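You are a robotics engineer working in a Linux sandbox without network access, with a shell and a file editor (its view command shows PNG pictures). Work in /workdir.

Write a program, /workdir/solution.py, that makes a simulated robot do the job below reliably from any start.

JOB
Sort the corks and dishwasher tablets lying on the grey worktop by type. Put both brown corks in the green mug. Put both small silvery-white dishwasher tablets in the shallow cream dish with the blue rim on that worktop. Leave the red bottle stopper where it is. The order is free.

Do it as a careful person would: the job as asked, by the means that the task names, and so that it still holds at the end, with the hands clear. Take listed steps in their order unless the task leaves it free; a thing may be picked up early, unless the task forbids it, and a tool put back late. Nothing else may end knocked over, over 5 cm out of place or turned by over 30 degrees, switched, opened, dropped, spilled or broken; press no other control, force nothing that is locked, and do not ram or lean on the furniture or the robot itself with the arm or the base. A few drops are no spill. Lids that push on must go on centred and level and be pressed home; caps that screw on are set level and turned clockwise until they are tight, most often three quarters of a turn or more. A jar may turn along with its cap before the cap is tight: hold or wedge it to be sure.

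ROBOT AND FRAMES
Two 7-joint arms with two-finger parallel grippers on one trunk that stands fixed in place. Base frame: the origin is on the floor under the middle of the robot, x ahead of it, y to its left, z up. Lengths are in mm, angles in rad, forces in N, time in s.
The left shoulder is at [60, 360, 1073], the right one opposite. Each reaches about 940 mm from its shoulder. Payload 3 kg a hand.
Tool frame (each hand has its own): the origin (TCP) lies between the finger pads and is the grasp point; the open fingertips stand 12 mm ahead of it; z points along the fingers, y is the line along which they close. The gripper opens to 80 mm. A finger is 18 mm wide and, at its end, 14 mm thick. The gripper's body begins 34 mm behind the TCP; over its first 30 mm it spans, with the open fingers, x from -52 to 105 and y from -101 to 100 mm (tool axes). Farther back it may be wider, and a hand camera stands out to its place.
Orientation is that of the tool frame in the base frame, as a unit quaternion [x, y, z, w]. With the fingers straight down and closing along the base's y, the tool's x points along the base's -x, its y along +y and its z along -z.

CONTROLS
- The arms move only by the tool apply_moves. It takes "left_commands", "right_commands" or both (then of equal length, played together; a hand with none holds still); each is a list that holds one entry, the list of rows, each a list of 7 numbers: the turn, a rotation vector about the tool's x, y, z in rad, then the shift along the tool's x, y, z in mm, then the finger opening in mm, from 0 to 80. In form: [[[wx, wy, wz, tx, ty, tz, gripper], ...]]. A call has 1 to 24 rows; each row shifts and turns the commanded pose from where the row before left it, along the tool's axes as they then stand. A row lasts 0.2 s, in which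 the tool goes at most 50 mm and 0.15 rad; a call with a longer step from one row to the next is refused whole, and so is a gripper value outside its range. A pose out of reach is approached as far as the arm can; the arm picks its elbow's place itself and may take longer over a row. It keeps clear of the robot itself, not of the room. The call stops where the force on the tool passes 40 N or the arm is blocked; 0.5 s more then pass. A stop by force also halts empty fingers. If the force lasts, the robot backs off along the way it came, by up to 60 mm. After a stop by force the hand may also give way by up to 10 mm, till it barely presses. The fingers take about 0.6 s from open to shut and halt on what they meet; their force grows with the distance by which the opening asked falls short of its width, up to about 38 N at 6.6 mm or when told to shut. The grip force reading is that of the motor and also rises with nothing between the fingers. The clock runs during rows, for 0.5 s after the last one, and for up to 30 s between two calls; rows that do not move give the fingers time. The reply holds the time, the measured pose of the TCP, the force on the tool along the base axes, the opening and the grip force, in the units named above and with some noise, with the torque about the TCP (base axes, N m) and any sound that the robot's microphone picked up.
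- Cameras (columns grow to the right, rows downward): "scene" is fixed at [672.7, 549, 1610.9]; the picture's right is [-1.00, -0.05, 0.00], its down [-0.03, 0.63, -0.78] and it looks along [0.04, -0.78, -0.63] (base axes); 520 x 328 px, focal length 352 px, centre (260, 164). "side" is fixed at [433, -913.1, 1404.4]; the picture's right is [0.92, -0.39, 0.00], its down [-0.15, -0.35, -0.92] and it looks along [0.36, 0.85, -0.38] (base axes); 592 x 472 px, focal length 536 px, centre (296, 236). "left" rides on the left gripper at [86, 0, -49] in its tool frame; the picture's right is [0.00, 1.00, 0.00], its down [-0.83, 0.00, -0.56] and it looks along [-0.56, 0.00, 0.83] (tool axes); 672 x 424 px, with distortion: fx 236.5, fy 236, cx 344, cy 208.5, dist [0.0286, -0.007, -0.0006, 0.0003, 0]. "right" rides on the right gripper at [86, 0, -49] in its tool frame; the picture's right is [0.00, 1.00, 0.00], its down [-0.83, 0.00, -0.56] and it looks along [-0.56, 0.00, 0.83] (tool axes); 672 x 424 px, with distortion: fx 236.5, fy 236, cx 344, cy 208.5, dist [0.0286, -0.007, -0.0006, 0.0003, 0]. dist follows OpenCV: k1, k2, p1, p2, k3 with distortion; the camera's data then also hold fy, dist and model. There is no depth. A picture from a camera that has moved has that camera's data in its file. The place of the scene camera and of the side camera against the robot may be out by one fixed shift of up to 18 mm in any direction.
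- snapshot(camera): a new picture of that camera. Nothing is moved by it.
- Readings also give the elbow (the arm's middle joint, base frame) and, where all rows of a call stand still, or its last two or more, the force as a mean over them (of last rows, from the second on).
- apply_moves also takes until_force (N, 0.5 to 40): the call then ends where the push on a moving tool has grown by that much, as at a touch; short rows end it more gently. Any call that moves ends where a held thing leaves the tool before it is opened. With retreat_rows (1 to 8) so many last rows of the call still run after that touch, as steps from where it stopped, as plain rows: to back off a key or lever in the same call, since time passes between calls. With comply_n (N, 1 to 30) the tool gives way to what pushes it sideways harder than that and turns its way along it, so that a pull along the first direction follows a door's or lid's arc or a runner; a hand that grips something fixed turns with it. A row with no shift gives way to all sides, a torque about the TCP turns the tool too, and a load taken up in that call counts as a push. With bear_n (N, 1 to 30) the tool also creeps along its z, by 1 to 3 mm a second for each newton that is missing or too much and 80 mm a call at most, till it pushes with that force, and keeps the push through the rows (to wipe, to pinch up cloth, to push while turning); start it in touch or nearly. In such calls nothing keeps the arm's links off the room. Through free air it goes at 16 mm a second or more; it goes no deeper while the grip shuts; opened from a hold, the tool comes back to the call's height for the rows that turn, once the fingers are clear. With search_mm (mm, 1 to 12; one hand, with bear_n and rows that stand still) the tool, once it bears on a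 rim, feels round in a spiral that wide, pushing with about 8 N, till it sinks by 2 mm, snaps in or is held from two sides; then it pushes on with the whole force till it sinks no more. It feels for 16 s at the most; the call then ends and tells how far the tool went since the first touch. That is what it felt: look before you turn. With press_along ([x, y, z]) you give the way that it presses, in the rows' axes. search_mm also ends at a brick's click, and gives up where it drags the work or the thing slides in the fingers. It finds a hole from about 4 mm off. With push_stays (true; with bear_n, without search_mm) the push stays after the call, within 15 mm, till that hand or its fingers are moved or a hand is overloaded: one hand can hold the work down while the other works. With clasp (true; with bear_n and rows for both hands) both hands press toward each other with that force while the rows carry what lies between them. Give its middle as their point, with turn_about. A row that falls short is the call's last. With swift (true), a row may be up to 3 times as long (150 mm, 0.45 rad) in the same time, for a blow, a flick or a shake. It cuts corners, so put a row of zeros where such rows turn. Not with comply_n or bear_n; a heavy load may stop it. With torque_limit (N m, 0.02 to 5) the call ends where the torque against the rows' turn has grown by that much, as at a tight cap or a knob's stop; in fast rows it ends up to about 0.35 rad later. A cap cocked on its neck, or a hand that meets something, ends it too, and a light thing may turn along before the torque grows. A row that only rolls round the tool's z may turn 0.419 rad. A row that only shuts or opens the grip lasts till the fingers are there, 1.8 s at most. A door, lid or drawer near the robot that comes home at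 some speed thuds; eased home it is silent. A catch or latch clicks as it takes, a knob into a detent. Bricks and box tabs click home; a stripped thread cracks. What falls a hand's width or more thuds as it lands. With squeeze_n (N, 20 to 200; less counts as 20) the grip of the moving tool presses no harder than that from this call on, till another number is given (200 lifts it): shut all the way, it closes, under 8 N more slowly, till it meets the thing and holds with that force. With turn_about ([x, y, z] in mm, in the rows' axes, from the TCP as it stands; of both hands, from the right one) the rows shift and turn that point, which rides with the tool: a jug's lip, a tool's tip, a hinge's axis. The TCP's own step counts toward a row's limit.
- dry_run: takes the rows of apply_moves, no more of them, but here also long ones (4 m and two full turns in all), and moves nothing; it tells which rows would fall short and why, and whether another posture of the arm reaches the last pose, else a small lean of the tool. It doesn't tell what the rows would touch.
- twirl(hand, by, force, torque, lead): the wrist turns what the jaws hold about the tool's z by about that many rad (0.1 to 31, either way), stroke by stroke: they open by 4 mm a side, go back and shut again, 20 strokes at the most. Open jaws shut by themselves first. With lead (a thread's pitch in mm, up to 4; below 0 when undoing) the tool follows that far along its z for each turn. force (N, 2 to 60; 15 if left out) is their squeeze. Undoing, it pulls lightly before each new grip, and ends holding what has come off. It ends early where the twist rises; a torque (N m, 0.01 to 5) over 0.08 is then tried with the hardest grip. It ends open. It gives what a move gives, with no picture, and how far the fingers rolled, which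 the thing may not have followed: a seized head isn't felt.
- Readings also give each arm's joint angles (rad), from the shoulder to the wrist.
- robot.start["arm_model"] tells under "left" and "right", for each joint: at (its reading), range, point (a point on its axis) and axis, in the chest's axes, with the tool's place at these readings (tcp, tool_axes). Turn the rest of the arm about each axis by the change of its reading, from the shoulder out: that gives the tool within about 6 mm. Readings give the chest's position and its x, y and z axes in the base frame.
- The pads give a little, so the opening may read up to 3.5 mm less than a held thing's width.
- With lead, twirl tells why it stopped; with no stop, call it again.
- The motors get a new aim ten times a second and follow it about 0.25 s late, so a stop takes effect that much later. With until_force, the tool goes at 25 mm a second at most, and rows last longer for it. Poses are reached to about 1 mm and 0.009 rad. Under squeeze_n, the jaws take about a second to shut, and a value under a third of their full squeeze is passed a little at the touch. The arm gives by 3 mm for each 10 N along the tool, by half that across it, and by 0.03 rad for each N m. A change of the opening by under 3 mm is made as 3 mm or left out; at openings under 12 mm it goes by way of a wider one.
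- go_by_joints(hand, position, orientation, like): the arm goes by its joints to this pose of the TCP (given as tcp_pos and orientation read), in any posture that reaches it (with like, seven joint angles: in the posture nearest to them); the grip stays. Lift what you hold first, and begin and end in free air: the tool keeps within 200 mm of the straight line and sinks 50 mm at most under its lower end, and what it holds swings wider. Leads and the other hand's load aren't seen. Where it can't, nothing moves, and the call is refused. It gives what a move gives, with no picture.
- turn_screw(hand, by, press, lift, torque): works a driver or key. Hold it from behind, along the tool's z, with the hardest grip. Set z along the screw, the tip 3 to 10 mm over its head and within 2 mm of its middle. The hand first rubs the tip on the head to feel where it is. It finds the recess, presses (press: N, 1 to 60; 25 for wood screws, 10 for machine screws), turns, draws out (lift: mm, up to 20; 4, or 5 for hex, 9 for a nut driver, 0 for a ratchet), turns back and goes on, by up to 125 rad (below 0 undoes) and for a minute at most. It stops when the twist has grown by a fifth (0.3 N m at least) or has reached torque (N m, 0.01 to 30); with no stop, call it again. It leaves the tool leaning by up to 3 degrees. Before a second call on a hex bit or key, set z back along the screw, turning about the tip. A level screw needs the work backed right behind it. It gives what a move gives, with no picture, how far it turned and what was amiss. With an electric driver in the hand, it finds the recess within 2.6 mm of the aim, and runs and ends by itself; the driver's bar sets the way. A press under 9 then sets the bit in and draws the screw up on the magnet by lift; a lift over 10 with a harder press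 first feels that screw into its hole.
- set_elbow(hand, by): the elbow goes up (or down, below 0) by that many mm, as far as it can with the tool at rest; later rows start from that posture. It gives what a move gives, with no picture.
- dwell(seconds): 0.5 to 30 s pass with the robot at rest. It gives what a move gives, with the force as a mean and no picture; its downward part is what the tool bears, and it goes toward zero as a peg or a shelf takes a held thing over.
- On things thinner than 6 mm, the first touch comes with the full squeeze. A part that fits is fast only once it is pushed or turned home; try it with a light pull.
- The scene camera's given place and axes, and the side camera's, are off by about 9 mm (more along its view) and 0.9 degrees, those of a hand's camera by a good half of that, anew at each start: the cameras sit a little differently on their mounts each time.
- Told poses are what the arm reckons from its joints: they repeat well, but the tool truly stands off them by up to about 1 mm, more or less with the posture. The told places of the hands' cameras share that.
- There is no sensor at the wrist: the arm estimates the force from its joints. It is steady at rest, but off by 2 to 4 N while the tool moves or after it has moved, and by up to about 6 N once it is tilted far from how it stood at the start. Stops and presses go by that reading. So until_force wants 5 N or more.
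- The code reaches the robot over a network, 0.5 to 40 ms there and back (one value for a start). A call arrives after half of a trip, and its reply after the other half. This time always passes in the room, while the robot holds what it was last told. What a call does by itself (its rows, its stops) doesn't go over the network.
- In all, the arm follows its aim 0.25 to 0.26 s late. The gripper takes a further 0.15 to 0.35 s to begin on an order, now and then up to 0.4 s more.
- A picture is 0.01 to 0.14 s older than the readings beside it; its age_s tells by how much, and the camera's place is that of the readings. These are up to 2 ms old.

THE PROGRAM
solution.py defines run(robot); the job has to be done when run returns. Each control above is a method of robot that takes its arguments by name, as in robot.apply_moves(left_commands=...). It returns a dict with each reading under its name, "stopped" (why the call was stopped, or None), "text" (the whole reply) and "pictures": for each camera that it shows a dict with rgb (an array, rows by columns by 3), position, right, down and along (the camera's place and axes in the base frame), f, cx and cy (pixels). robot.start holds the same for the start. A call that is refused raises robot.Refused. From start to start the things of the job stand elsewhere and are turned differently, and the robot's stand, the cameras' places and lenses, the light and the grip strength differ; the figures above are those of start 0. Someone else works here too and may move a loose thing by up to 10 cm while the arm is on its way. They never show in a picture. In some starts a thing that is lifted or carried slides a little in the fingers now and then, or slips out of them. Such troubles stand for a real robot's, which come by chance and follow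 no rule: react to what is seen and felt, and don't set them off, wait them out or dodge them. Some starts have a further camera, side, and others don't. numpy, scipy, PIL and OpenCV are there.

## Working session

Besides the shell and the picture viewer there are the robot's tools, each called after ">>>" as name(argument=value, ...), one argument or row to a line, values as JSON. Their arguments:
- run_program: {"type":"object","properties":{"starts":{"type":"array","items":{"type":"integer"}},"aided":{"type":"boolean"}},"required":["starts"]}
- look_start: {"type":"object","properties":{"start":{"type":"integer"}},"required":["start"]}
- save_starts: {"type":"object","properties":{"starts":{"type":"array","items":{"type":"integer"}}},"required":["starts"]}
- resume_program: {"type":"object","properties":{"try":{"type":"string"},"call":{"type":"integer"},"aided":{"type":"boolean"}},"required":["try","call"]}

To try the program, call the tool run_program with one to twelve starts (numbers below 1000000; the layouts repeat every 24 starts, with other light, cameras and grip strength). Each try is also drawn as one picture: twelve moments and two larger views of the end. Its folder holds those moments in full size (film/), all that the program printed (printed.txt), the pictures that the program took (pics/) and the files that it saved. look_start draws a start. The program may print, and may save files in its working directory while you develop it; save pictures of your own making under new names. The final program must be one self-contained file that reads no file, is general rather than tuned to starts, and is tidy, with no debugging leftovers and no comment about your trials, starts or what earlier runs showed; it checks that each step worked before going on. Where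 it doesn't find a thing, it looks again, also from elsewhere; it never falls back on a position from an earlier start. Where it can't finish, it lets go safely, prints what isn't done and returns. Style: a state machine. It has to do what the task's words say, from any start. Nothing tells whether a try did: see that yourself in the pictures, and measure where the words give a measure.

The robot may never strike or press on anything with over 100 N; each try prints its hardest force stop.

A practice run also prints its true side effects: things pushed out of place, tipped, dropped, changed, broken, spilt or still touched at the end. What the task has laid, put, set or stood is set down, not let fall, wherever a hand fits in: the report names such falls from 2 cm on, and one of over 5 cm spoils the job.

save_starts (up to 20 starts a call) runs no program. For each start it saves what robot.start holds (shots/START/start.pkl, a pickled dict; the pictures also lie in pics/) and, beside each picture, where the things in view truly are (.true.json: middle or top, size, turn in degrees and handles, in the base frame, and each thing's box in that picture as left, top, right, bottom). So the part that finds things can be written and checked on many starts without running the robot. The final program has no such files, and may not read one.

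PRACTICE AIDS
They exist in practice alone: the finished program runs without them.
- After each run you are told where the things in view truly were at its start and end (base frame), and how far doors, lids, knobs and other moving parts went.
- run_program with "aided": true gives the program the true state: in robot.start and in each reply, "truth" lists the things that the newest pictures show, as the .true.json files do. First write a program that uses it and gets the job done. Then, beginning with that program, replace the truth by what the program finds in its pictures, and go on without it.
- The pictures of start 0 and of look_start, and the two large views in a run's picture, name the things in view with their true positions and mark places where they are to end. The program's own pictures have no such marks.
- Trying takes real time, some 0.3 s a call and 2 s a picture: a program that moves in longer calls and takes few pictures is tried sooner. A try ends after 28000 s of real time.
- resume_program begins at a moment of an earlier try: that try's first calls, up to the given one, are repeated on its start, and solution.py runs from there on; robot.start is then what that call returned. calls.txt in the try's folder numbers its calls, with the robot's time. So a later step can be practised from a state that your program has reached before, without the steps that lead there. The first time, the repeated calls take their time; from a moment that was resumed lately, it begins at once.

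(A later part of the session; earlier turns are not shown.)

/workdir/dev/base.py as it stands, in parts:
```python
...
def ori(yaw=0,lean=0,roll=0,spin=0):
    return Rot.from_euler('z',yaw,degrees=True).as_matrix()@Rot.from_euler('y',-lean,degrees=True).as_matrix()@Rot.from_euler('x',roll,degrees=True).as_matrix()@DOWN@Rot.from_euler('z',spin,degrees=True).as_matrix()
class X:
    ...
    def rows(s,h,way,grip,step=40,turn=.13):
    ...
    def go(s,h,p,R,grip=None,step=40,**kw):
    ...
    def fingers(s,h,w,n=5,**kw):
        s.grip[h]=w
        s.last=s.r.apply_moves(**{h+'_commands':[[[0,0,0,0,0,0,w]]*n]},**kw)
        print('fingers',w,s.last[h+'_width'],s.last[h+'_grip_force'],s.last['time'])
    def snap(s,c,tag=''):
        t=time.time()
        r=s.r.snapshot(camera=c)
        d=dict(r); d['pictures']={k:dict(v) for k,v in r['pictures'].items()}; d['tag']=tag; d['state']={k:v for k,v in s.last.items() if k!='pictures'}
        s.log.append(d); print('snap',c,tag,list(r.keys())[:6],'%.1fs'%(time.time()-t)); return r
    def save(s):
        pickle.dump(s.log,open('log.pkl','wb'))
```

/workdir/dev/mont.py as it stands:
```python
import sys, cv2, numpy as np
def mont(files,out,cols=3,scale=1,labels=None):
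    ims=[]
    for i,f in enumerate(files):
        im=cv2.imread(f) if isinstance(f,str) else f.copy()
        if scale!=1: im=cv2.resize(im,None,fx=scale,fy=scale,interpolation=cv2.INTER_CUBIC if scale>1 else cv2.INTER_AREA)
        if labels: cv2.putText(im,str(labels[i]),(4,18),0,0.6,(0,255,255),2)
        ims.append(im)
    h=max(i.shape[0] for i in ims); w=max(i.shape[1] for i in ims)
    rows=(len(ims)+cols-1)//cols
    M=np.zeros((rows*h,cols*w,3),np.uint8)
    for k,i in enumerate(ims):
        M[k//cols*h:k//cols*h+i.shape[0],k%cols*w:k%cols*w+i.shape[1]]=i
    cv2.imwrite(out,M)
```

View /workdir/out/m.png

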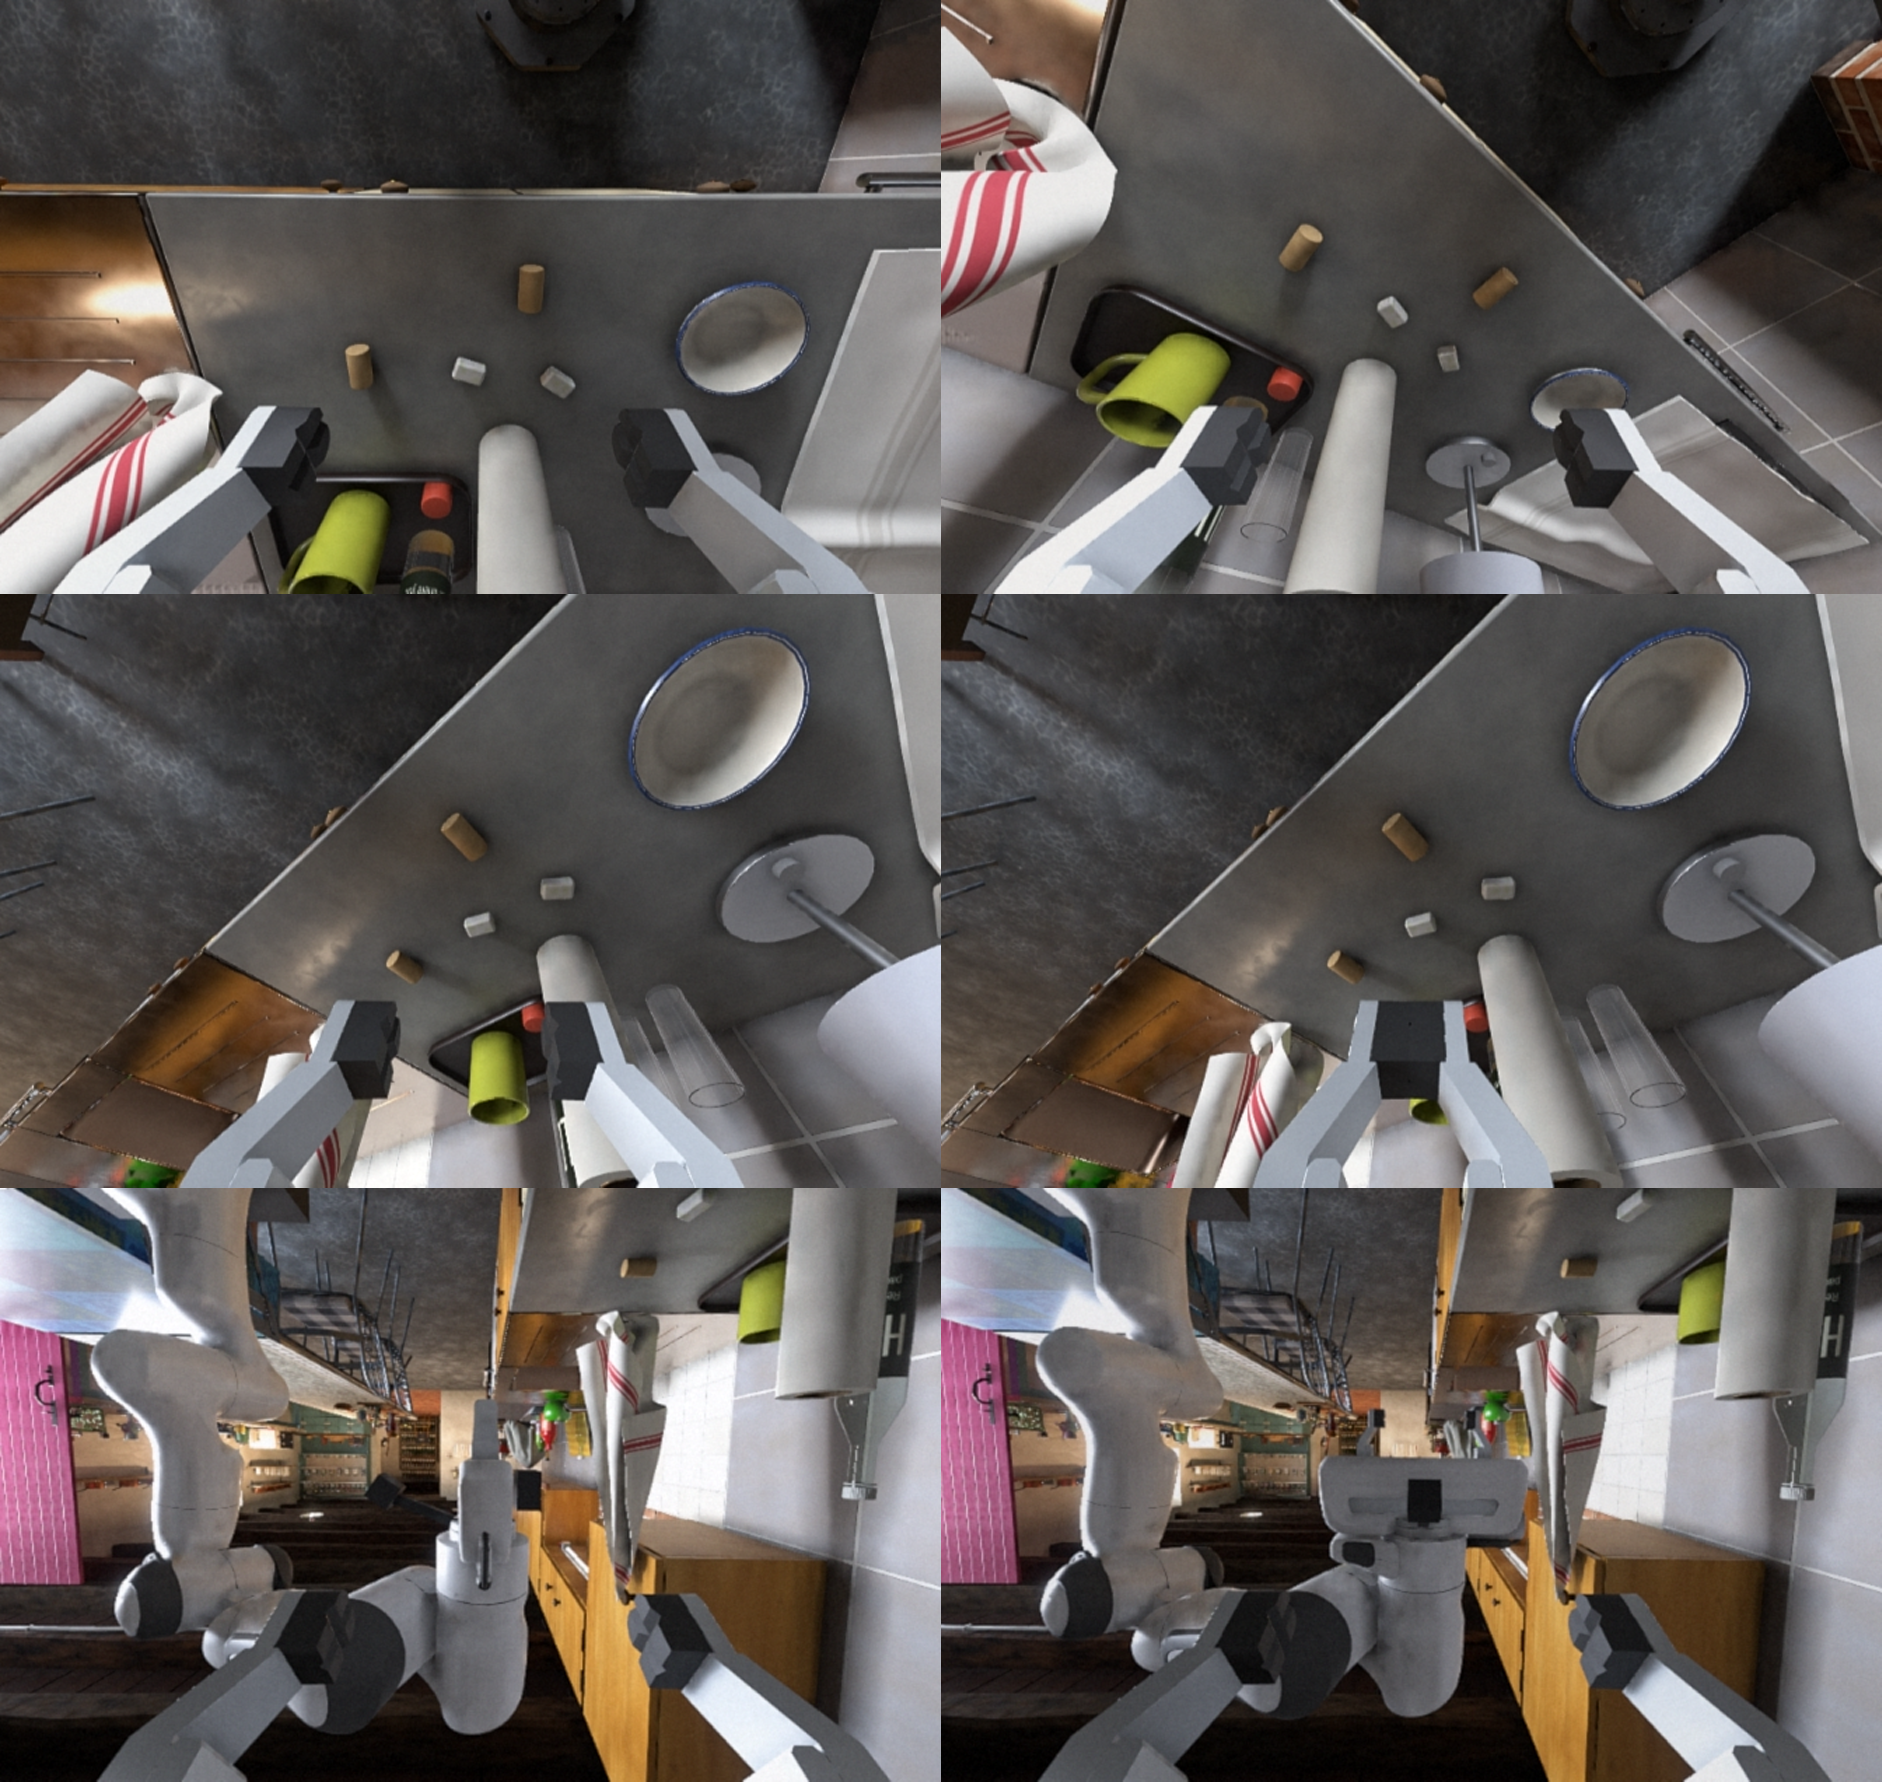

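```bash
cd /workdir; cat dev/base.py > solution.py; cat >> solution.py <<'E'
def tr(x,n):
    return [t for t in x.snap('right')['truth'] if t['name']==n]
def run(robot):
    x=X(robot)
    x.go('right',[600,-330,1100],ori(0,0))
    for lean in (0,10,20,30,40,50,60,70):
        r=robot.dry_run(right_commands=[x.rows('right',[([1100,-355,985],ori(0,lean))],80,1000,3)]); print(lean,r['text'])
    x.go('right',[728+12,-330,960],ori(0,-10),50); x.snap('right','hover')
    x.go('right',[728+12,-330,904],ori(0,-10),50,step=15)
    x.fingers('right',0,squeeze_n=20); print([(t['centre'],t['yaw'],t['tilt']) for t in tr(x,'cork')])
    x.go('right',[728+12,-330,960],ori(0,-10)); 
    x.go('right',[760,-325,1040],ori(0,30)); print([(t['centre'],t['yaw'],t['tilt']) for t in tr(x,'cork')])
    x.go('right',[870,-330,1050],ori(0,35)); x.snap('right','pre'); x.snap('side','pre')
    x.go('right',[950,-355,1030],ori(0,35)); x.snap('right','above'); x.snap('side','above'); x.snap('scene','above')
    x.go('right',[950,-355,985],ori(0,35),step=10,until_force=6); print([(t['centre'],t['yaw'],t['tilt']) for t in tr(x,'cork')])
    x.fingers('right',34); print(x.last['text']); print([(t['centre'],t['yaw'],t['tilt']) for t in tr(x,'cork')])
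    x.go('right',[950,-355,1030],ori(0,35),step=15)
    x.go('right',[900,-345,1080],ori(0,35),80); print([(t['centre'],t['yaw'],t['tilt']) for t in tr(x,'cork')])
    x.go('right',[850,-325,1060],ori(0,35))
    x.go('right',[650,-325,1100],ori(0,10))
    x.save()
E
```

```text
(no output)
```

>>> run_program(
  starts=[0],
  aided=true,
)

```text
start 0: the program ran to its end; ended at 22 s after 33 calls; force stops 0; side effects: none; picture: runs/004_start0/film.png
truly, at the start (base frame, mm): cork middle [638.0, -150.0, 902.0], turned -90.0 degrees; mug middle [956.0, -373.0, 942.0], turned -70.0 degrees; cork middle [728.0, -330.0, 902.0], turned -90.0 degrees; dishwasher detergent tablet middle [749.0, -114.0, 897.0], turned -126.0 degrees; dishwasher tablet dish middle [690.0, 61.0, 902.0], turned -113.0 degrees; dishwasher detergent tablet middle [736.0, -212.0, 897.0], turned -109.0 degrees; bottle stopper middle [906.0, -252.0, 909.0], turned 100.0 degrees; tea towel middle [796.0, -507.0, 1126.0], its own corners [[759.0, -553.0, 891.0], [701.0, -553.0, 951.0], [793.0, -503.0, 1495.0], [761.0, -441.0, 1111.0]], 8% lying open
truly, at the end (base frame, mm): cork middle [638.0, -150.0, 902.0], turned -90.0 degrees; mug middle [956.0, -373.0, 942.0], turned -70.0 degrees; cork middle [961.0, -356.0, 912.0], turned -88.0 degrees; dishwasher detergent tablet middle [749.0, -114.0, 897.0], turned -126.0 degrees; dishwasher tablet dish middle [690.0, 61.0, 902.0], turned -113.0 degrees; dishwasher detergent tablet middle [736.0, -212.0, 897.0], turned -109.0 degrees; bottle stopper middle [906.0, -252.0, 909.0], turned 100.0 degrees; tea towel middle [796.0, -507.0, 1126.0], its own corners [[759.0, -553.0, 891.0], [701.0, -553.0, 951.0],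 [793.0, -503.0, 1495.0], [761.0, -441.0, 1111.0]], 8% lying open; kitchen roll middle [850.0, -165.0, 1002.0], turned -90.0 degrees; utensil drawer middle [756.0, -311.0, 753.0], slid to 0.0 (shut 0.0, open 359.0); oil bottle middle [1010.0, -265.0, 1063.0], turned -102.0 degrees; lid middle [1010.0, -265.0, 1227.0], turned -102.0 degrees; dark tray middle [980.0, -340.0, 898.0], turned -90.0 degrees; tall glass middle [1030.0, -175.0, 955.0], turned -90.0 degrees; tall glass middle [1000.0, -100.0, 955.0], turned -90.0 degrees
truly, parts that move: utensil drawer slides from 0 (shut) to 359 (open) mm: 0 at the start, 0 to 0 on the way, 0 at the end; lamp button slides from 0 (shut) to 4 (open) mm: -0 at the start, -0 to -0 on the way, -0 at the end
.0, 1032.0], -100.0, 130)]
go right [ 870 -330 1050] err [-0.3  0.1  0.2] [ 0.04 -0.28  0.25] None F [-0.7, 1.2, -0.2] w 22.8 19.3 t 11.0 [] 1.4s
snap right pre ['stopped', 'text', 'taken', 'truth', 'pictures'] 0.8s
snap side pre ['stopped', 'text', 'taken', 'truth', 'pictures'] 0.9s
go right [ 950 -355 1030] err [ 0.   0.1 -0.6] [ 0.07  0.45 -0.22] None F [-0.7, -1.6, -0.2] w 22.8 19.4 t 12.3 [] 1.6s
snap right above ['stopped', 'text', 'taken', 'truth', 'pictures'] 0.9s
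snap side above ['stopped', 'text', 'taken', 'truth', 'pictures'] 0.5s
snap scene above ['stopped', 'text', 'taken', 'truth', 'pictures'] 0.5s
go right [ 950 -355  985] err [0.  0.3 0.4] [ 0.18 -0.17 -0.18] None F [-1.3, -0.7, 0.0] w 22.8 19.2 t 14.7 [] 2.7s
snap right  ['stopped', 'text', 'taken', 'truth', 'pictures'] 0.7s
[([638.0, -150.0, 902.0], -90.0, 90), ([943.0, -355.0, 976.0], -101.0, 136)]
fingers 34 33.6 0.1 16.4
time: 16.4
left_tcp_pos: [476.2, 91.2, 1200.1]
left_orientation: [0.001, 1.0, 0.001, 0.001]
left_ft_force: [0.7, 1.1, 0.3]
left_mean force: [0.7, 1.05, 0.3]
left_moment: [-0.07, 0.07, 0.0]
left_width: 80.0
left_grip_force: 0.1
left_joint angles: [0.449, -0.211, 0.113, 1.974, 0.021, 1.379, 0.553]
left_elbow: [68.0, 346.0, 1399.0]
right_tcp_pos: [950.0, -354.7, 985.7]
right_orientation: [-0.002, 0.953, -0.002, 0.302]
right_ft_force: [-1.1, -0.2, 0.7]
right_mean force: [-1.25, -0.35, 0.37]
right_moment: [0.11, -0.01, -0.01]
right_width: 33.6
right_grip_force: 0.1
right_joint angles: [0.007, 1.012, -0.002, 0.939, -0.007, 0.576, 0.009]
right_elbow: [372.0, -358.0, 1170.1]
right joints allow a turn about the tool's z of: [2.269, -4.014]
chest position: [0.0, -0.1, 1073.0]
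chest axes: [[1.0, 0.0, 0.0], [0.0, 1.0, 0.0], [0.0, 0.0, 1.0]]
snap right  ['stopped', 'text', 'taken', 'truth', 'pictures'] 0.7s
[([638.0, -150.0, 902.0], -90.0, 90), ([961.0, -356.0, 912.0], -88.0, 90)]
go right [ 950 -355 1030] err [-0.1  0.4 -1. ] [ 0.33 -0.17  0.1 ] None F [-1.3, -0.6, 0.1] w 33.8 0.1 t 17.5 [] 0.9s
go right [ 900 -345 1080] err [ 0.3 -0.7  0.4] [-0.25  0.09  0.04] None F [0.8, -0.2, -0.4] w 80.0 0.0 t 18.9 [] 1.2s
snap right  ['stopped', 'text', 'taken', 'truth', 'pictures'] 0.7s
[([638.0, -150.0, 902.0], -90.0, 90), ([961.0, -356.0, 912.0], -88.0, 90)]
go right [ 850 -325 1060] err [-0.1  0.7  1.2] [ 0.25 -0.28 -0.4 ] None F [1.6, 0.6, -0.1] w 80.0 0.1 t 19.8 [] 0.7s
go right [ 650 -325 1100] err [ 0.2 -0.7 -0.3] [-0.23  0.13 -0.02] None F [-0.7, 0.6, 1.0] w 80.0 0.0 t 21.5 [] 1.4s
```

```bash
cd /workdir; cut -c1-420 runs/004_start0/printed.txt | head -20;  python3 -c "
import cv2,sys,glob
sys.path.insert(0,'dev')
from mont import mont
f=sorted(glob.glob('runs/004_start0/pics/*.png'))[4:]
print(f)
mont([f[0],f[1],f[2],f[3],f[5],f[8],f[9],f[10],f[6]],'out/m.png',3,1)
"
```

```text
go right [ 600 -330 1100] err [-0.2  0.3  0.4] [0.   0.23 0.11] None F [-0.4, 0.3, 1.9] w 80.0 0.1 t 1.4 [] 1.0s
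0 right hand would fall short: row 1 (row 1: the arm is stretched; short by 262.0 mm and 0.0 rad; no clear posture reaches the last pose from here)
10 right hand would fall short: row 1 (row 1: the arm is stretched; short by 240.0 mm and 0.087 rad; no clear posture reaches the last pose from here)
20 right hand would fall short: row 1 (row 1: the arm is stretched; short by 213.0 mm and 0.14 rad; no clear posture reaches the last pose from here)
30 right hand would fall short: row 1 (row 1: the arm is stretched; short by 185.0 mm and 0.192 rad; no clear posture reaches the last pose from here)
40 right hand would fall short: row 1 (row 1: the arm is stretched; short by 157.0 mm and 0.209 rad; no clear posture reaches the last pose from here)
50 right hand would fall short: row 1 (row 1: the arm is stretched; short by 131.0 mm and 0.209 rad; no clear posture reaches the last pose from here)
60 right hand would fall short: row 1 (row 1: the arm is stretched; short by 113.0 mm and 0.227 rad; no clear posture reaches the last pose from here)
70 right hand would fall short: row 1 (row 1: the arm is stretched; short by 104.0 mm and 0.244 rad; no clear posture reaches the last pose from here)
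go right [ 740 -330  960] err [ 1.1 -1.3  0.1] [ 0.21 -0.36 -0.25] None F [1.0, -0.1, 2.5] w 49.9 0.1 t 2.9 [] 1.2s
snap right hover ['stopped', 'text', 'taken', 'truth', 'pictures'] 0.7s
go right [ 740 -330  904] err [-0.4  0.3 -0.3] [-0.43  0.21  0.38] None F [-0.7, 1.1, 3.4] w 49.9 0.3 t 4.2 [] 1.0s
fingers 0 22.8 19.4 7.2
snap right  ['stopped', 'text', 'taken', 'truth', 'pictures'] 0.8s
[([638.0, -150.0, 902.0], -90.0, 90), ([728.0, -330.0, 902.0], -90.0, 90)]
go right [ 740 -330  960] err [ 0.  -0.8 -0.5] [ 0.22 -0.13 -0.13] None F [-0.7, -0.5, 1.7] w 22.8 18.9 t 8.1 [] 1.2s
go right [ 760 -325 1040] err [0.2 0.4 0.9] [-0.05  0.2  -0.25] None F [-1.0, -0.4, -0.1] w 22.8 18.9 t 9.9 [] 2.3s
snap right  ['stopped', 'text', 'taken', 'truth', 'pictures'] 0.8s
[([638.0, -150.0, 902.0], -90.0, 90), ([752.0, -325.0, 1032.0], -100.0, 130)]
go right [ 870 -330 1050] err [-0.3  0.1  0.2] [ 0.04 -0.28  0.25] None F [-0.7, 1.2, -0.2] w 22.8 19.3 t 11.0 [] 1.4s
['runs/004_start0/pics/011_right.png', 'runs/004_start0/pics/015_right.png', 'runs/004_start0/pics/018_right.png', 'runs/004_start0/pics/020_right.png', 'runs/004_start0/pics/021_side.png', 'runs/004_start0/pics/024_right.png', 'runs/004_start0/pics/025_side.png', 'runs/004_start0/pics/026_scene.png', 'runs/004_start0/pics/028_right.png', 'runs/004_start0/pics/030_right.png', 'runs/004_start0/pics/034_right.png']
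```

View /workdir/out/m.png

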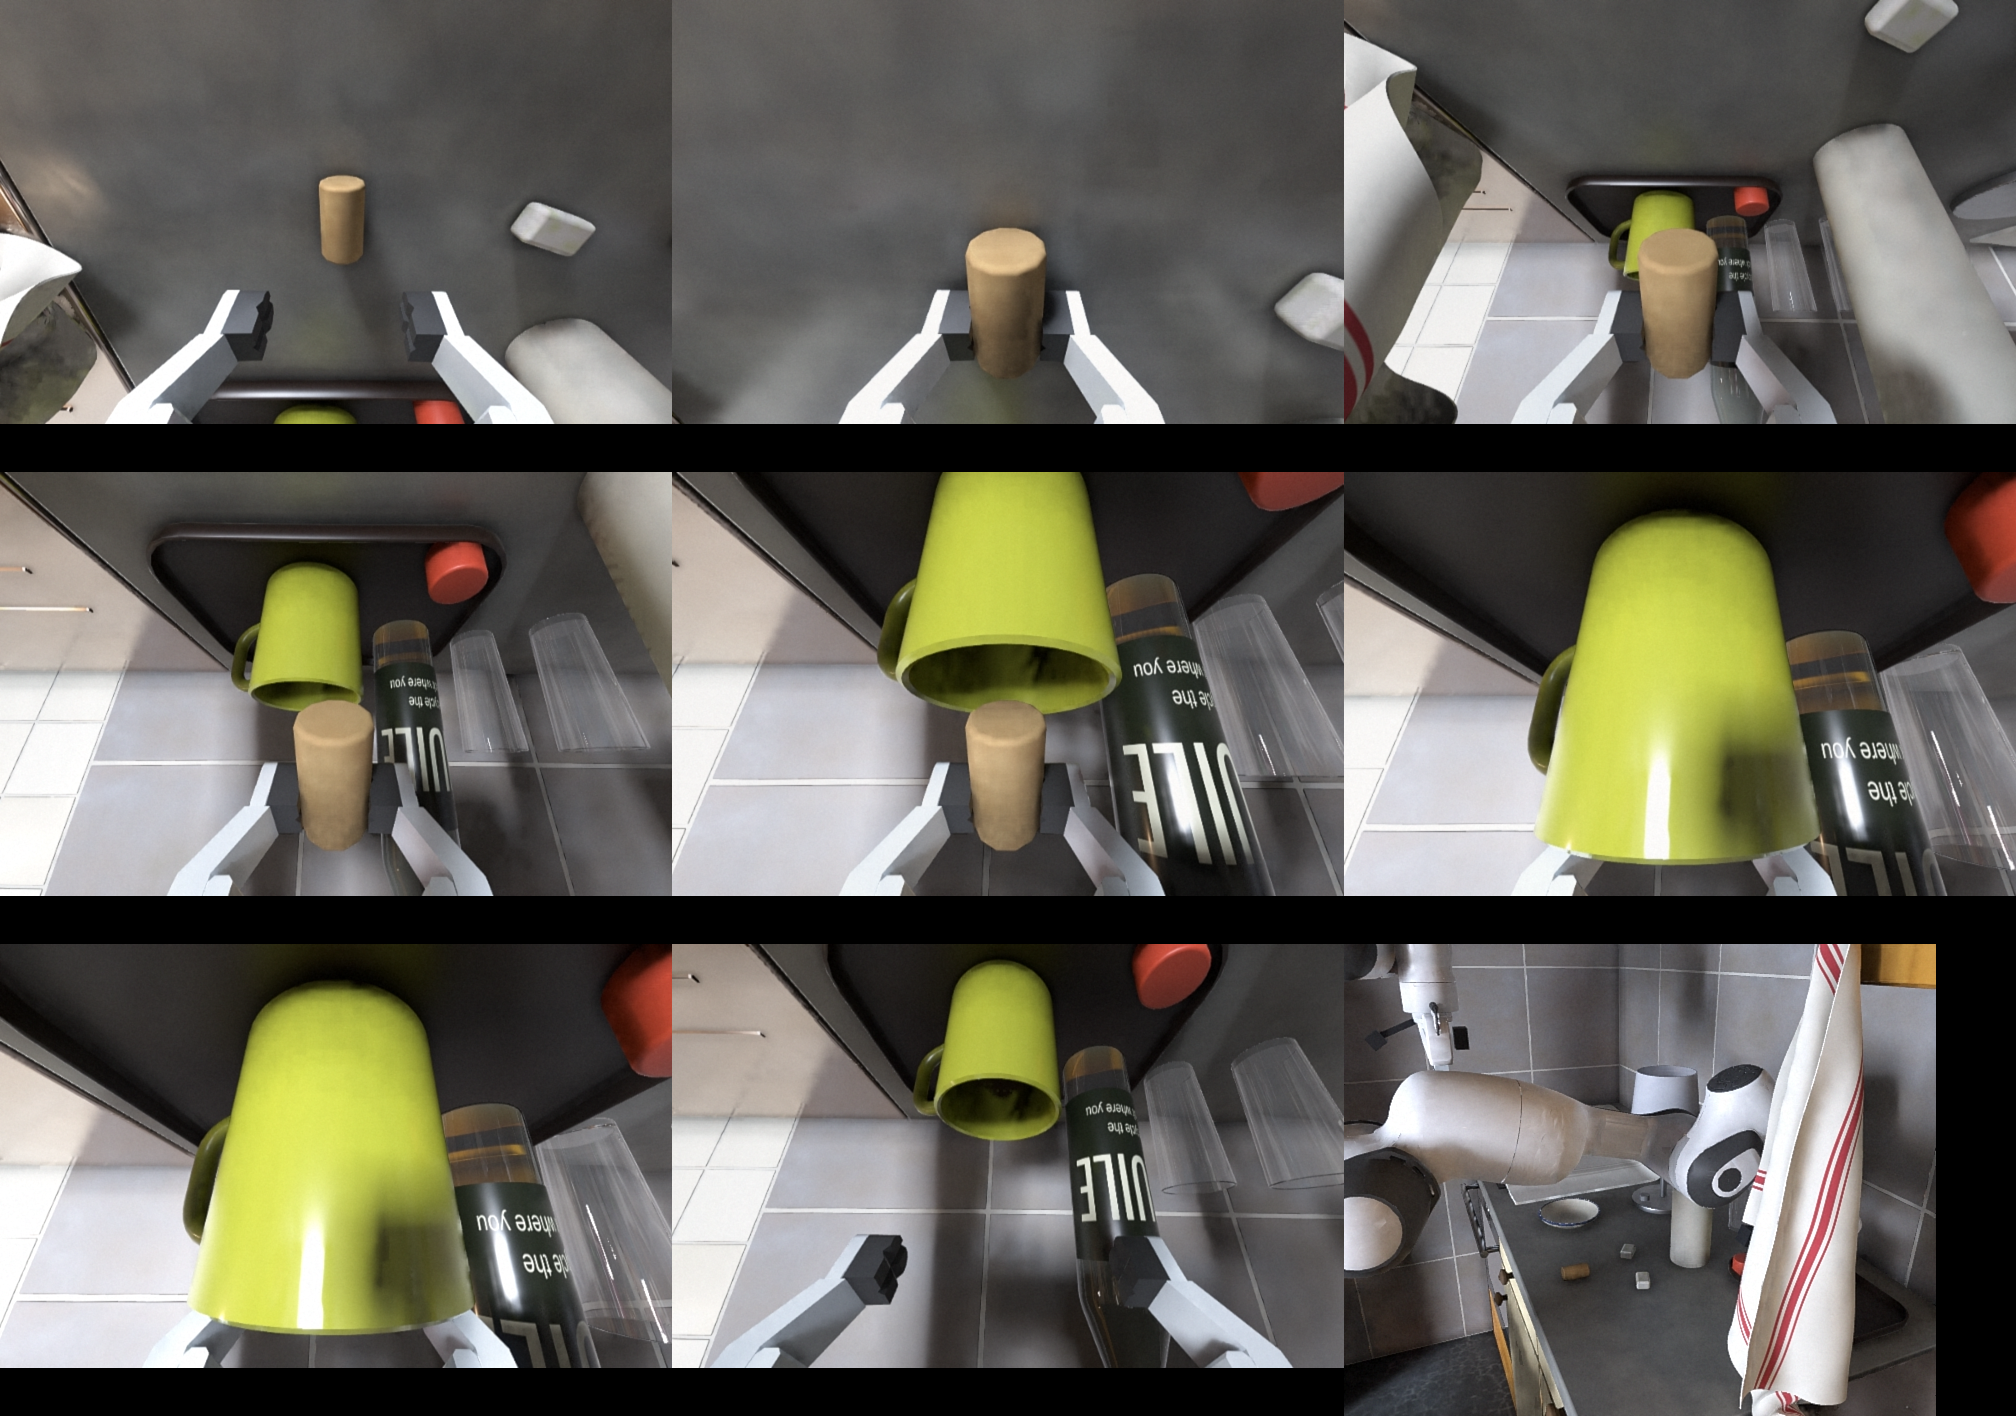

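```bash
cd /workdir; cat dev/base.py > solution.py; cat >> solution.py <<'E'
def run(robot):
    import builtins
    pr=builtins.print; builtins.print=lambda *a,**k:None
    x=X(robot)
    x.go('left',[430,360,1250],ori(0,0))
    for y in (-420,-340,-260,-180,-100,-20,60):
        x.go('right',[540,y,1220],ori(0,18)); x.snap('right','sweep')
    x.go('right',[580,-60,1120],ori(-45,0)); x.snap('right','cal')
    x.go('right',[600,-170,1150],ori(0,-20)); x.snap('right','cal')
    x.go('right',[580,-280,1120],ori(45,0)); x.snap('right','cal')
    T=x.log[3]['truth']
    x.go('right',[600,-250,1050],ori(0,0))
    for t in T:
        if t['name'] in('dishwasher detergent tablet','dishwasher tablet dish'):
            c=t['centre']; x.go('right',[min(c[0]-10,720),c[1],975],ori(0,5),50); x.snap('right','hover')
    x.go('right',[600,-250,1050],ori(0,0))
    for d in x.log:
        for p in d['pictures'].values():
            import cv2
            p['rgb']=cv2.imencode('.png',np.asarray(p['rgb']))[1]
    x.save()
    builtins.print=pr
E
```

```text
(no output)
```

>>> run_program(
  starts=[0,1,2,3,4,6,9,10],
  aided=true,
)

```text
start 0: the program ran to its end; ended at 23 s after 29 calls; force stops 0; side effects: none; picture: runs/005_start0/film.png
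truly, at the start (base frame, mm): cork middle [638.0, -150.0, 902.0], turned -90.0 degrees; mug middle [956.0, -373.0, 942.0], turned -70.0 degrees; cork middle [728.0, -330.0, 902.0], turned -90.0 degrees; dishwasher detergent tablet middle [749.0, -114.0, 897.0], turned -126.0 degrees; dishwasher tablet dish middle [690.0, 61.0, 902.0], turned -113.0 degrees; dishwasher detergent tablet middle [736.0, -212.0, 897.0], turned -109.0 degrees; bottle stopper middle [906.0, -252.0, 909.0], turned 100.0 degrees; tea towel middle [796.0, -507.0, 1126.0], its own corners [[759.0, -553.0, 891.0], [701.0, -553.0, 951.0], [793.0, -503.0, 1495.0], [761.0, -441.0, 1111.0]], 8% lying open
truly, at the end (base frame, mm): cork middle [638.0, -150.0, 902.0], turned -90.0 degrees; mug middle [956.0, -373.0, 942.0], turned -70.0 degrees; cork middle [728.0, -330.0, 902.0], turned -90.0 degrees; dishwasher detergent tablet middle [749.0, -114.0, 897.0], turned -126.0 degrees; dishwasher tablet dish middle [690.0, 61.0, 902.0], turned -113.0 degrees; dishwasher detergent tablet middle [736.0, -212.0, 897.0], turned -109.0 degrees; bottle stopper middle [906.0, -252.0, 909.0], turned 100.0 degrees; kitchen roll middle [850.0, -165.0, 1002.0], turned -90.0 degrees; tea towel middle [796.0, -507.0, 1126.0], its own corners [[759.0, -553.0, 891.0], [701.0, -553.0, 951.0], [793.0, -503.0, 1495.0], [761.0, -441.0, 1111.0]], 8% lying open; utensil drawer middle [756.0, -311.0, 753.0], slid to 0.0 (shut 0.0, open 359.0); oil bottle middle [1010.0, -265.0, 1063.0], turned -102.0 degrees; dark tray middle [980.0, -340.0, 898.0], turned -90.0 degrees; tall glass middle [1000.0, -100.0, 955.0], turned -90.0 degrees; lamp button middle [865.0, 75.0, 908.0], slid to -0.0 (shut 0.0, open 4.0); tall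 glass middle [1030.0, -175.0, 955.0], turned -90.0 degrees; lid middle [1010.0, -265.0, 1227.0], turned -102.0 degrees
truly, parts that move: lamp button slides from 0 (shut) to 4 (open) mm: -0 at the start, -0 to -0 on the way, -0 at the end; cutlery drawer slides from 0 (shut) to 359 (open) mm: 0 at the start, 0 to 0 on the way, 0 at the end; utensil drawer slides from 0 (shut) to 359 (open) mm: 0 at the start, 0 to 0 on the way, 0 at the end

start 1: the program ran to its end; ended at 24 s after 29 calls; force stops 0; side effects: none; picture: runs/005_start1/film.png
truly, at the start (base frame, mm): cork middle [638.0, -150.0, 902.0], turned -90.0 degrees; mug middle [956.0, -373.0, 942.0], turned -70.0 degrees; cork middle [728.0, -330.0, 902.0], turned -90.0 degrees; dishwasher detergent tablet middle [688.0, -86.0, 897.0], turned 111.0 degrees; dishwasher tablet dish middle [662.0, 54.0, 902.0], turned -136.0 degrees; dishwasher detergent tablet middle [789.0, -280.0, 897.0], turned 138.0 degrees; bottle stopper middle [915.0, -261.0, 909.0], turned 144.0 degrees; tea towel middle [796.0, -507.0, 1126.0], its own corners [[759.0, -553.0, 891.0], [701.0, -553.0, 951.0], [793.0, -503.0, 1495.0], [761.0, -441.0, 1111.0]], 8% lying open; kitchen roll middle [850.0, -165.0, 1002.0], turned -90.0 degrees
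truly, at the end (base frame, mm): cork middle [638.0, -150.0, 902.0], turned -90.0 degrees; mug middle [956.0, -373.0, 942.0], turned -70.0 degrees; cork middle [728.0, -330.0, 902.0], turned -90.0 degrees; dishwasher detergent tablet middle [688.0, -86.0, 897.0], turned 111.0 degrees; dishwasher tablet dish middle [662.0, 54.0, 902.0], turned -136.0 degrees; dishwasher detergent tablet middle [789.0, -280.0, 897.0], turned 138.0 degrees; bottle stopper middle [915.0, -261.0, 909.0], turned 144.0 degrees; kitchen roll middle [850.0, -165.0, 1002.0], turned -90.0 degrees; tea towel middle [796.0, -507.0, 1126.0], its own corners [[759.0, -553.0, 891.0], [701.0, -553.0, 951.0], [793.0, -503.0, 1495.0], [761.0, -441.0, 1111.0]], 8% lying open; utensil drawer middle [756.0, -311.0, 753.0], slid to 0.0 (shut 0.0, open 359.0); oil bottle middle [1010.0, -265.0, 1063.0], turned -102.0 degrees; dark tray middle [980.0, -340.0, 898.0], turned -90.0 degrees; tall glass middle [1000.0, -100.0, 955.0], turned -90.0 degrees; lamp button middle [865.0, 75.0, 908.0], slid to -0.0 (shut 0.0, open 4.0); lid middle [1010.0, -265.0, 1227.0], turned -102.0 degrees; tall glass middle [1030.0, -175.0, 955.0], turned -90.0 degrees
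truly, parts that move: lamp button slides from 0 (shut) to 4 (open) mm: -0 at the start, -0 to -0 on the way, -0 at the end; cutlery drawer slides from 0 (shut) to 359 (open) mm: 0 at the start, 0 to 0 on the way, 0 at the end; utensil drawer slides from 0 (shut) to 359 (open) mm: 0 at the start, 0 to 0 on the way, 0 at the end

start 2: the program ran to its end; ended at 25 s after 29 calls; force stops 0; side effects: none; picture: runs/005_start2/film.png
truly, at the start (base frame, mm): cork middle [638.0, -200.0, 902.0], turned -90.0 degrees; mug middle [956.0, -423.0, 942.0], turned -70.0 degrees; cork middle [728.0, -380.0, 902.0], turned -90.0 degrees; dishwasher detergent tablet middle [729.0, -181.0, 897.0], turned -142.0 degrees; dishwasher tablet dish middle [711.0, 8.0, 902.0], turned 151.0 degrees; dishwasher detergent tablet middle [663.0, -321.0, 897.0], turned -63.0 degrees; bottle stopper middle [937.0, -301.0, 909.0], turned 105.0 degrees; tea towel middle [796.0, -557.0, 1126.0], its own corners [[759.0, -603.0, 891.0], [701.0, -603.0, 951.0], [793.0, -553.0, 1495.0], [761.0, -491.0, 1111.0]], 8% lying open; battery table lamp middle [909.0, 25.0, 1036.0], turned -90.0 degrees
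truly, at the end (base frame, mm): cork middle [638.0, -200.0, 902.0], turned -90.0 degrees; mug middle [956.0, -423.0, 942.0], turned -70.0 degrees; cork middle [728.0, -380.0, 902.0], turned -90.0 degrees; dishwasher detergent tablet middle [729.0, -181.0, 897.0], turned -142.0 degrees; dishwasher tablet dish middle [711.0, 8.0, 902.0], turned 151.0 degrees; dishwasher detergent tablet middle [663.0, -321.0, 897.0], turned -63.0 degrees; bottle stopper middle [937.0, -301.0, 909.0], turned 105.0 degrees; kitchen roll middle [850.0, -215.0, 1002.0], turned -90.0 degrees; utensil drawer middle [756.0, -361.0, 753.0], slid to 0.0 (shut 0.0, open 359.0); tea towel middle [796.0, -557.0, 1126.0], its own corners [[759.0, -603.0, 891.0], [701.0, -603.0, 951.0], [793.0, -553.0, 1495.0], [761.0, -491.0, 1111.0]], 8% lying open; lamp button middle [865.0, 25.0, 908.0], slid to -0.0 (shut 0.0, open 4.0); oil bottle middle [1010.0, -315.0, 1063.0], turned -102.0 degrees; battery table lamp middle [909.0, 25.0, 1036.0], turned -90.0 degrees; tall glass middle [1000.0, -150.0, 955.0], turned -90.0 degrees; dark tray middle [980.0, -390.0, 898.0], turned -90.0 degrees; tall glass middle [1030.0, -225.0, 955.0], turned -90.0 degrees
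truly, parts that move: lamp button slides from 0 (shut) to 4 (open) mm: -0 at the start, -0 to -0 on the way, -0 at the end; cutlery drawer slides from 0 (shut) to 359 (open) mm: 0 at the start, 0 to 0 on the way, 0 at the end; utensil drawer slides from 0 (shut) to 359 (open) mm: 0 at the start, 0 to 0 on the way, 0 at the end

start 3: the program crashed; ended at 0 s after 1 calls; force stops 0; side effects: none; picture: runs/005_start3/film.png
truly, at the start (base frame, mm): cork middle [638.0, -200.0, 902.0], turned -90.0 degrees; mug middle [956.0, -423.0, 942.0], turned -70.0 degrees; cork middle [728.0, -380.0, 902.0], turned -90.0 degrees; dishwasher detergent tablet middle [691.0, -125.0, 897.0], turned -99.0 degrees; dishwasher tablet dish middle [679.0, 1.0, 902.0], turned -17.0 degrees; dishwasher detergent tablet middle [805.0, -334.0, 897.0], turned -128.0 degrees; bottle stopper middle [925.0, -300.0, 909.0], turned -90.0 degrees; tea towel middle [796.0, -557.0, 1126.0], its own corners [[759.0, -603.0, 891.0], [701.0, -603.0, 951.0], [793.0, -553.0, 1495.0], [761.0, -491.0, 1111.0]], 8% lying open
truly, at the end (base frame, mm): cork middle [638.0, -200.0, 902.0], turned -90.0 degrees; mug middle [956.0, -423.0, 942.0], turned -70.0 degrees; cork middle [728.0, -380.0, 902.0], turned -90.0 degrees; dishwasher detergent tablet middle [691.0, -125.0, 897.0], turned -99.0 degrees; dishwasher tablet dish middle [679.0, 1.0, 902.0], turned -17.0 degrees; dishwasher detergent tablet middle [805.0, -334.0, 897.0], turned -128.0 degrees; bottle stopper middle [925.0, -300.0, 909.0], turned -90.0 degrees; tea towel middle [796.0, -557.0, 1126.0], its own corners [[759.0, -603.0, 891.0], [701.0, -603.0, 951.0], [793.0, -553.0, 1495.0], [761.0, -491.0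, 1111.0]], 8% lying open

start 4: the program ran to its end; ended at 25 s after 29 calls; force stops 0; side effects: none; picture: runs/005_start4/film.png
truly, at the start (base frame, mm): cork middle [638.0, -150.0, 902.0], turned -90.0 degrees; mug middle [956.0, -373.0, 942.0], turned -70.0 degrees; cork middle [728.0, -330.0, 902.0], turned -90.0 degrees; dishwasher detergent tablet middle [726.0, -36.0, 897.0], turned -9.0 degrees; dishwasher tablet dish middle [689.0, 81.0, 902.0], turned 93.0 degrees; dishwasher detergent tablet middle [746.0, -176.0, 897.0], turned -133.0 degrees; bottle stopper middle [932.0, -249.0, 909.0], turned 36.0 degrees
truly, at the end (base frame, mm): cork middle [638.0, -150.0, 902.0], turned -90.0 degrees; mug middle [956.0, -373.0, 942.0], turned -70.0 degrees; cork middle [728.0, -330.0, 902.0], turned -90.0 degrees; dishwasher detergent tablet middle [726.0, -36.0, 897.0], turned -9.0 degrees; dishwasher tablet dish middle [689.0, 81.0, 902.0], turned 93.0 degrees; dishwasher detergent tablet middle [746.0, -176.0, 897.0], turned -133.0 degrees; bottle stopper middle [932.0, -249.0, 909.0], turned 36.0 degrees; kitchen roll middle [850.0, -165.0, 1002.0], turned -90.0 degrees; tea towel middle [796.0, -507.0, 1126.0], its own corners [[759.0, -553.0, 891.0], [701.0, -553.0, 951.0], [793.0, -503.0, 1495.0], [761.0, -441.0, 1111.0]], 8% lying open; utensil drawer middle [756.0, -311.0, 753.0], slid to 0.0 (shut 0.0, open 359.0); oil bottle middle [1010.0, -265.0, 1063.0], turned -102.0 degrees; dark tray middle [980.0, -340.0, 898.0], turned -90.0 degrees; tall glass middle [1000.0, -100.0, 955.0], turned -90.0 degrees; lamp button middle [865.0, 75.0, 908.0], slid to -0.0 (shut 0.0, open 4.0); lid middle [1010.0, -265.0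, 1227.0], turned -102.0 degrees; tall glass middle [1030.0, -175.0, 955.0], turned -90.0 degrees
truly, parts that move: lamp button slides from 0 (shut) to 4 (open) mm: -0 at the start, -0 to -0 on the way, -0 at the end; cutlery drawer slides from 0 (shut) to 359 (open) mm: 0 at the start, 0 to 0 on the way, 0 at the end; utensil drawer slides from 0 (shut) to 359 (open) mm: 0 at the start, 0 to 0 on the way, 0 at the end; oven temperature dial turns from 0 (shut) to 260 (open) degrees: 0 at the start, 0 to 0 on the way, 0 at the end

start 6: the program ran to its end; ended at 26 s after 29 calls; force stops 0; side effects: none; picture: runs/005_start6/film.png
truly, at the start (base frame, mm): cork middle [638.0, -200.0, 902.0], turned -90.0 degrees; mug middle [956.0, -423.0, 942.0], turned -70.0 degrees; cork middle [728.0, -380.0, 902.0], turned -90.0 degrees; dishwasher detergent tablet middle [802.0, -95.0, 897.0], turned -78.0 degrees; dishwasher tablet dish middle [701.0, 7.0, 902.0], turned 83.0 degrees; dishwasher detergent tablet middle [778.0, -229.0, 897.0], turned -56.0 degrees; bottle stopper middle [925.0, -300.0, 909.0], turned -90.0 degrees; tea towel middle [796.0, -557.0, 1126.0], its own corners [[759.0, -603.0, 891.0], [701.0, -603.0, 951.0], [793.0, -553.0, 1495.0], [761.0, -491.0, 1111.0]], 8% lying open; battery table lamp middle [909.0, 25.0, 1036.0], turned -90.0 degrees
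truly, at the end (base frame, mm): cork middle [638.0, -200.0, 902.0], turned -90.0 degrees; mug middle [956.0, -423.0, 942.0], turned -70.0 degrees; cork middle [728.0, -380.0, 902.0], turned -90.0 degrees; dishwasher detergent tablet middle [802.0, -95.0, 897.0], turned -78.0 degrees; dishwasher tablet dish middle [701.0, 7.0, 902.0], turned 83.0 degrees; dishwasher detergent tablet middle [778.0, -229.0, 897.0], turned -56.0 degrees; bottle stopper middle [925.0, -300.0, 909.0], turned -90.0 degrees; kitchen roll middle [850.0, -215.0, 1002.0], turned -90.0 degrees; utensil drawer middle [756.0, -361.0, 753.0], slid to 0.0 (shut 0.0, open 359.0); tea towel middle [796.0, -557.0, 1126.0], its own corners [[759.0, -603.0, 891.0], [701.0, -603.0, 951.0], [793.0, -553.0, 1495.0], [761.0, -491.0, 1111.0]], 8% lying open; lamp button middle [865.0, 25.0, 908.0], slid to -0.0 (shut 0.0, open 4.0); oil bottle middle [1010.0, -315.0, 1063.0], turned -102.0 degrees; battery table lamp middle [909.0, 25.0, 1036.0], turned -90.0 degrees; tall glass middle [1000.0, -150.0, 955.0], turned -90.0 degrees; dark tray middle [980.0, -390.0, 898.0], turned -90.0 degrees; tall glass middle [1030.0, -225.0, 955.0], turned -90.0 degrees
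truly, parts that move: lamp button slides from 0 (shut) to 4 (open) mm: -0 at the start, -0 to -0 on the way, -0 at the end; cutlery drawer slides from 0 (shut) to 359 (open) mm: 0 at the start, 0 to 0 on the way, 0 at the end; utensil drawer slides from 0 (shut) to 359 (open) mm: 0 at the start, 0 to 0 on the way, 0 at the end

start 9: the program crashed; ended at 0 s after 1 calls; force stops 0; side effects: none; picture: runs/005_start9/film.png
truly, at the start (base frame, mm): cork middle [688.0, -150.0, 902.0], turned -90.0 degrees; mug middle [1006.0, -373.0, 942.0], turned -70.0 degrees; cork middle [778.0, -330.0, 902.0], turned -90.0 degrees; dishwasher detergent tablet middle [796.0, -52.0, 897.0], turned -8.0 degrees; dishwasher tablet dish middle [750.0, 80.0, 902.0], turned -43.0 degrees; dishwasher detergent tablet middle [814.0, -274.0, 897.0], turned 42.0 degrees; bottle stopper middle [975.0, -250.0, 909.0], turned -90.0 degrees; tea towel middle [846.0, -507.0, 1126.0], its own corners [[809.0, -553.0, 891.0], [751.0, -553.0, 951.0], [843.0, -503.0, 1495.0], [811.0, -441.0, 1111.0]], 8% lying open
truly, at the end (base frame, mm): cork middle [688.0, -150.0, 902.0], turned -90.0 degrees; mug middle [1006.0, -373.0, 942.0], turned -70.0 degrees; cork middle [778.0, -330.0, 902.0], turned -90.0 degrees; dishwasher detergent tablet middle [796.0, -52.0, 897.0], turned -8.0 degrees; dishwasher tablet dish middle [750.0, 80.0, 902.0], turned -43.0 degrees; dishwasher detergent tablet middle [814.0, -274.0, 897.0], turned 42.0 degrees; bottle stopper middle [975.0, -250.0, 909.0], turned -90.0 degrees; tea towel middle [846.0, -507.0, 1126.0], its own corners [[809.0, -553.0, 891.0], [751.0, -553.0, 951.0], [843.0, -503.0, 1495.0], [811.0, -441.0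, 1111.0]], 8% lying open

start 10: the program crashed; ended at 0 s after 1 calls; force stops 0; side effects: none; picture: runs/005_start10/film.png
truly, at the start (base frame, mm): cork middle [638.0, -150.0, 902.0], turned -90.0 degrees; mug middle [956.0, -373.0, 942.0], turned -70.0 degrees; cork middle [728.0, -330.0, 902.0], turned -90.0 degrees; dishwasher detergent tablet middle [783.0, -108.0, 897.0], turned 53.0 degrees; dishwasher tablet dish middle [741.0, 36.0, 902.0], turned 7.0 degrees; dishwasher detergent tablet middle [805.0, -285.0, 897.0], turned 91.0 degrees; bottle stopper middle [930.0, -231.0, 909.0], turned 81.0 degrees
truly, at the end (base frame, mm): cork middle [638.0, -150.0, 902.0], turned -90.0 degrees; mug middle [956.0, -373.0, 942.0], turned -70.0 degrees; cork middle [728.0, -330.0, 902.0], turned -90.0 degrees; dishwasher detergent tablet middle [783.0, -108.0, 897.0], turned 53.0 degrees; dishwasher tablet dish middle [741.0, 36.0, 902.0], turned 7.0 degrees; dishwasher detergent tablet middle [805.0, -285.0, 897.0], turned 91.0 degrees; bottle stopper middle [930.0, -231.0, 909.0], turned 81.0 degrees
```

```bash
cd /workdir; tail -3 runs/005_start3/printed.txt | cut -c1-500; cat runs/005_start3/calls.txt; tail -1 runs/005_start9/printed.txt | cut -c1-500
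```

```text
cat: runs/005_start3/calls.txt: No such file or directory
```

```bash
cd /workdir; ls -la runs/005_start3 runs/005_start3/pics runs/005_start0; cat runs/005_start3/printed.txt; cat runs/005_start0/printed.txt | head -3; df -h . | tail -1
```

```text
runs/005_start0:
total 6288
drwxr-xr-x  4 agent agent    4096 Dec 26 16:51 .
drwxr-xr-x 12 agent agent    4096 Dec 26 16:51 ..
-rw-r--r--  1 agent agent     575 Jan  1  1970 calls.txt
drwxr-xr-x  2 agent agent    4096 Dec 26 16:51 film
-rw-r--r--  1 agent agent 1294539 Jan  1  1970 film.png
-rw-r--r--  1 agent agent 5115121 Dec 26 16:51 log.pkl
drwxr-xr-x  2 agent agent    4096 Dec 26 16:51 pics
-rw-r--r--  1 agent agent       0 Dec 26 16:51 printed.txt
-rw-r--r--  1 agent agent    3352 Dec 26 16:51 solution.py

runs/005_start3:
total 1068
drwxr-xr-x  4 agent agent    4096 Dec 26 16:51 .
drwxr-xr-x 12 agent agent    4096 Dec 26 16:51 ..
drwxr-xr-x  2 agent agent    4096 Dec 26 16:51 film
-rw-r--r--  1 agent agent 1071191 Jan  1  1970 film.png
drwxr-xr-x  2 agent agent    4096 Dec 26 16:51 pics
-rw-r--r--  1 agent agent       0 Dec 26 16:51 printed.txt
-rw-r--r--  1 agent agent    3352 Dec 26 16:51 solution.py

runs/005_start3/pics:
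total 1528
drwxr-xr-x 2 agent agent   4096 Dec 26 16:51 .
drwxr-xr-x 4 agent agent   4096 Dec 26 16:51 ..
-rw-r--r-- 1 agent agent    270 Jan  1  1970 000_left.json
-rw-r--r-- 1 agent agent 450290 Jan  1  1970 000_left.png
-rw-r--r-- 1 agent agent    268 Jan  1  1970 000_right.json
-rw-r--r-- 1 agent agent 329352 Jan  1  1970 000_right.png
-rw-r--r-- 1 agent agent    194 Jan  1  1970 000_scene.json
-rw-r--r-- 1 agent agent 304293 Jan  1  1970 000_scene.png
-rw-r--r-- 1 agent agent    197 Jan  1  1970 000_side.json
-rw-r--r-- 1 agent agent 448598 Jan  1  1970 000_side.png
/dev/vda        252G  1.7G   80G   3% /
```

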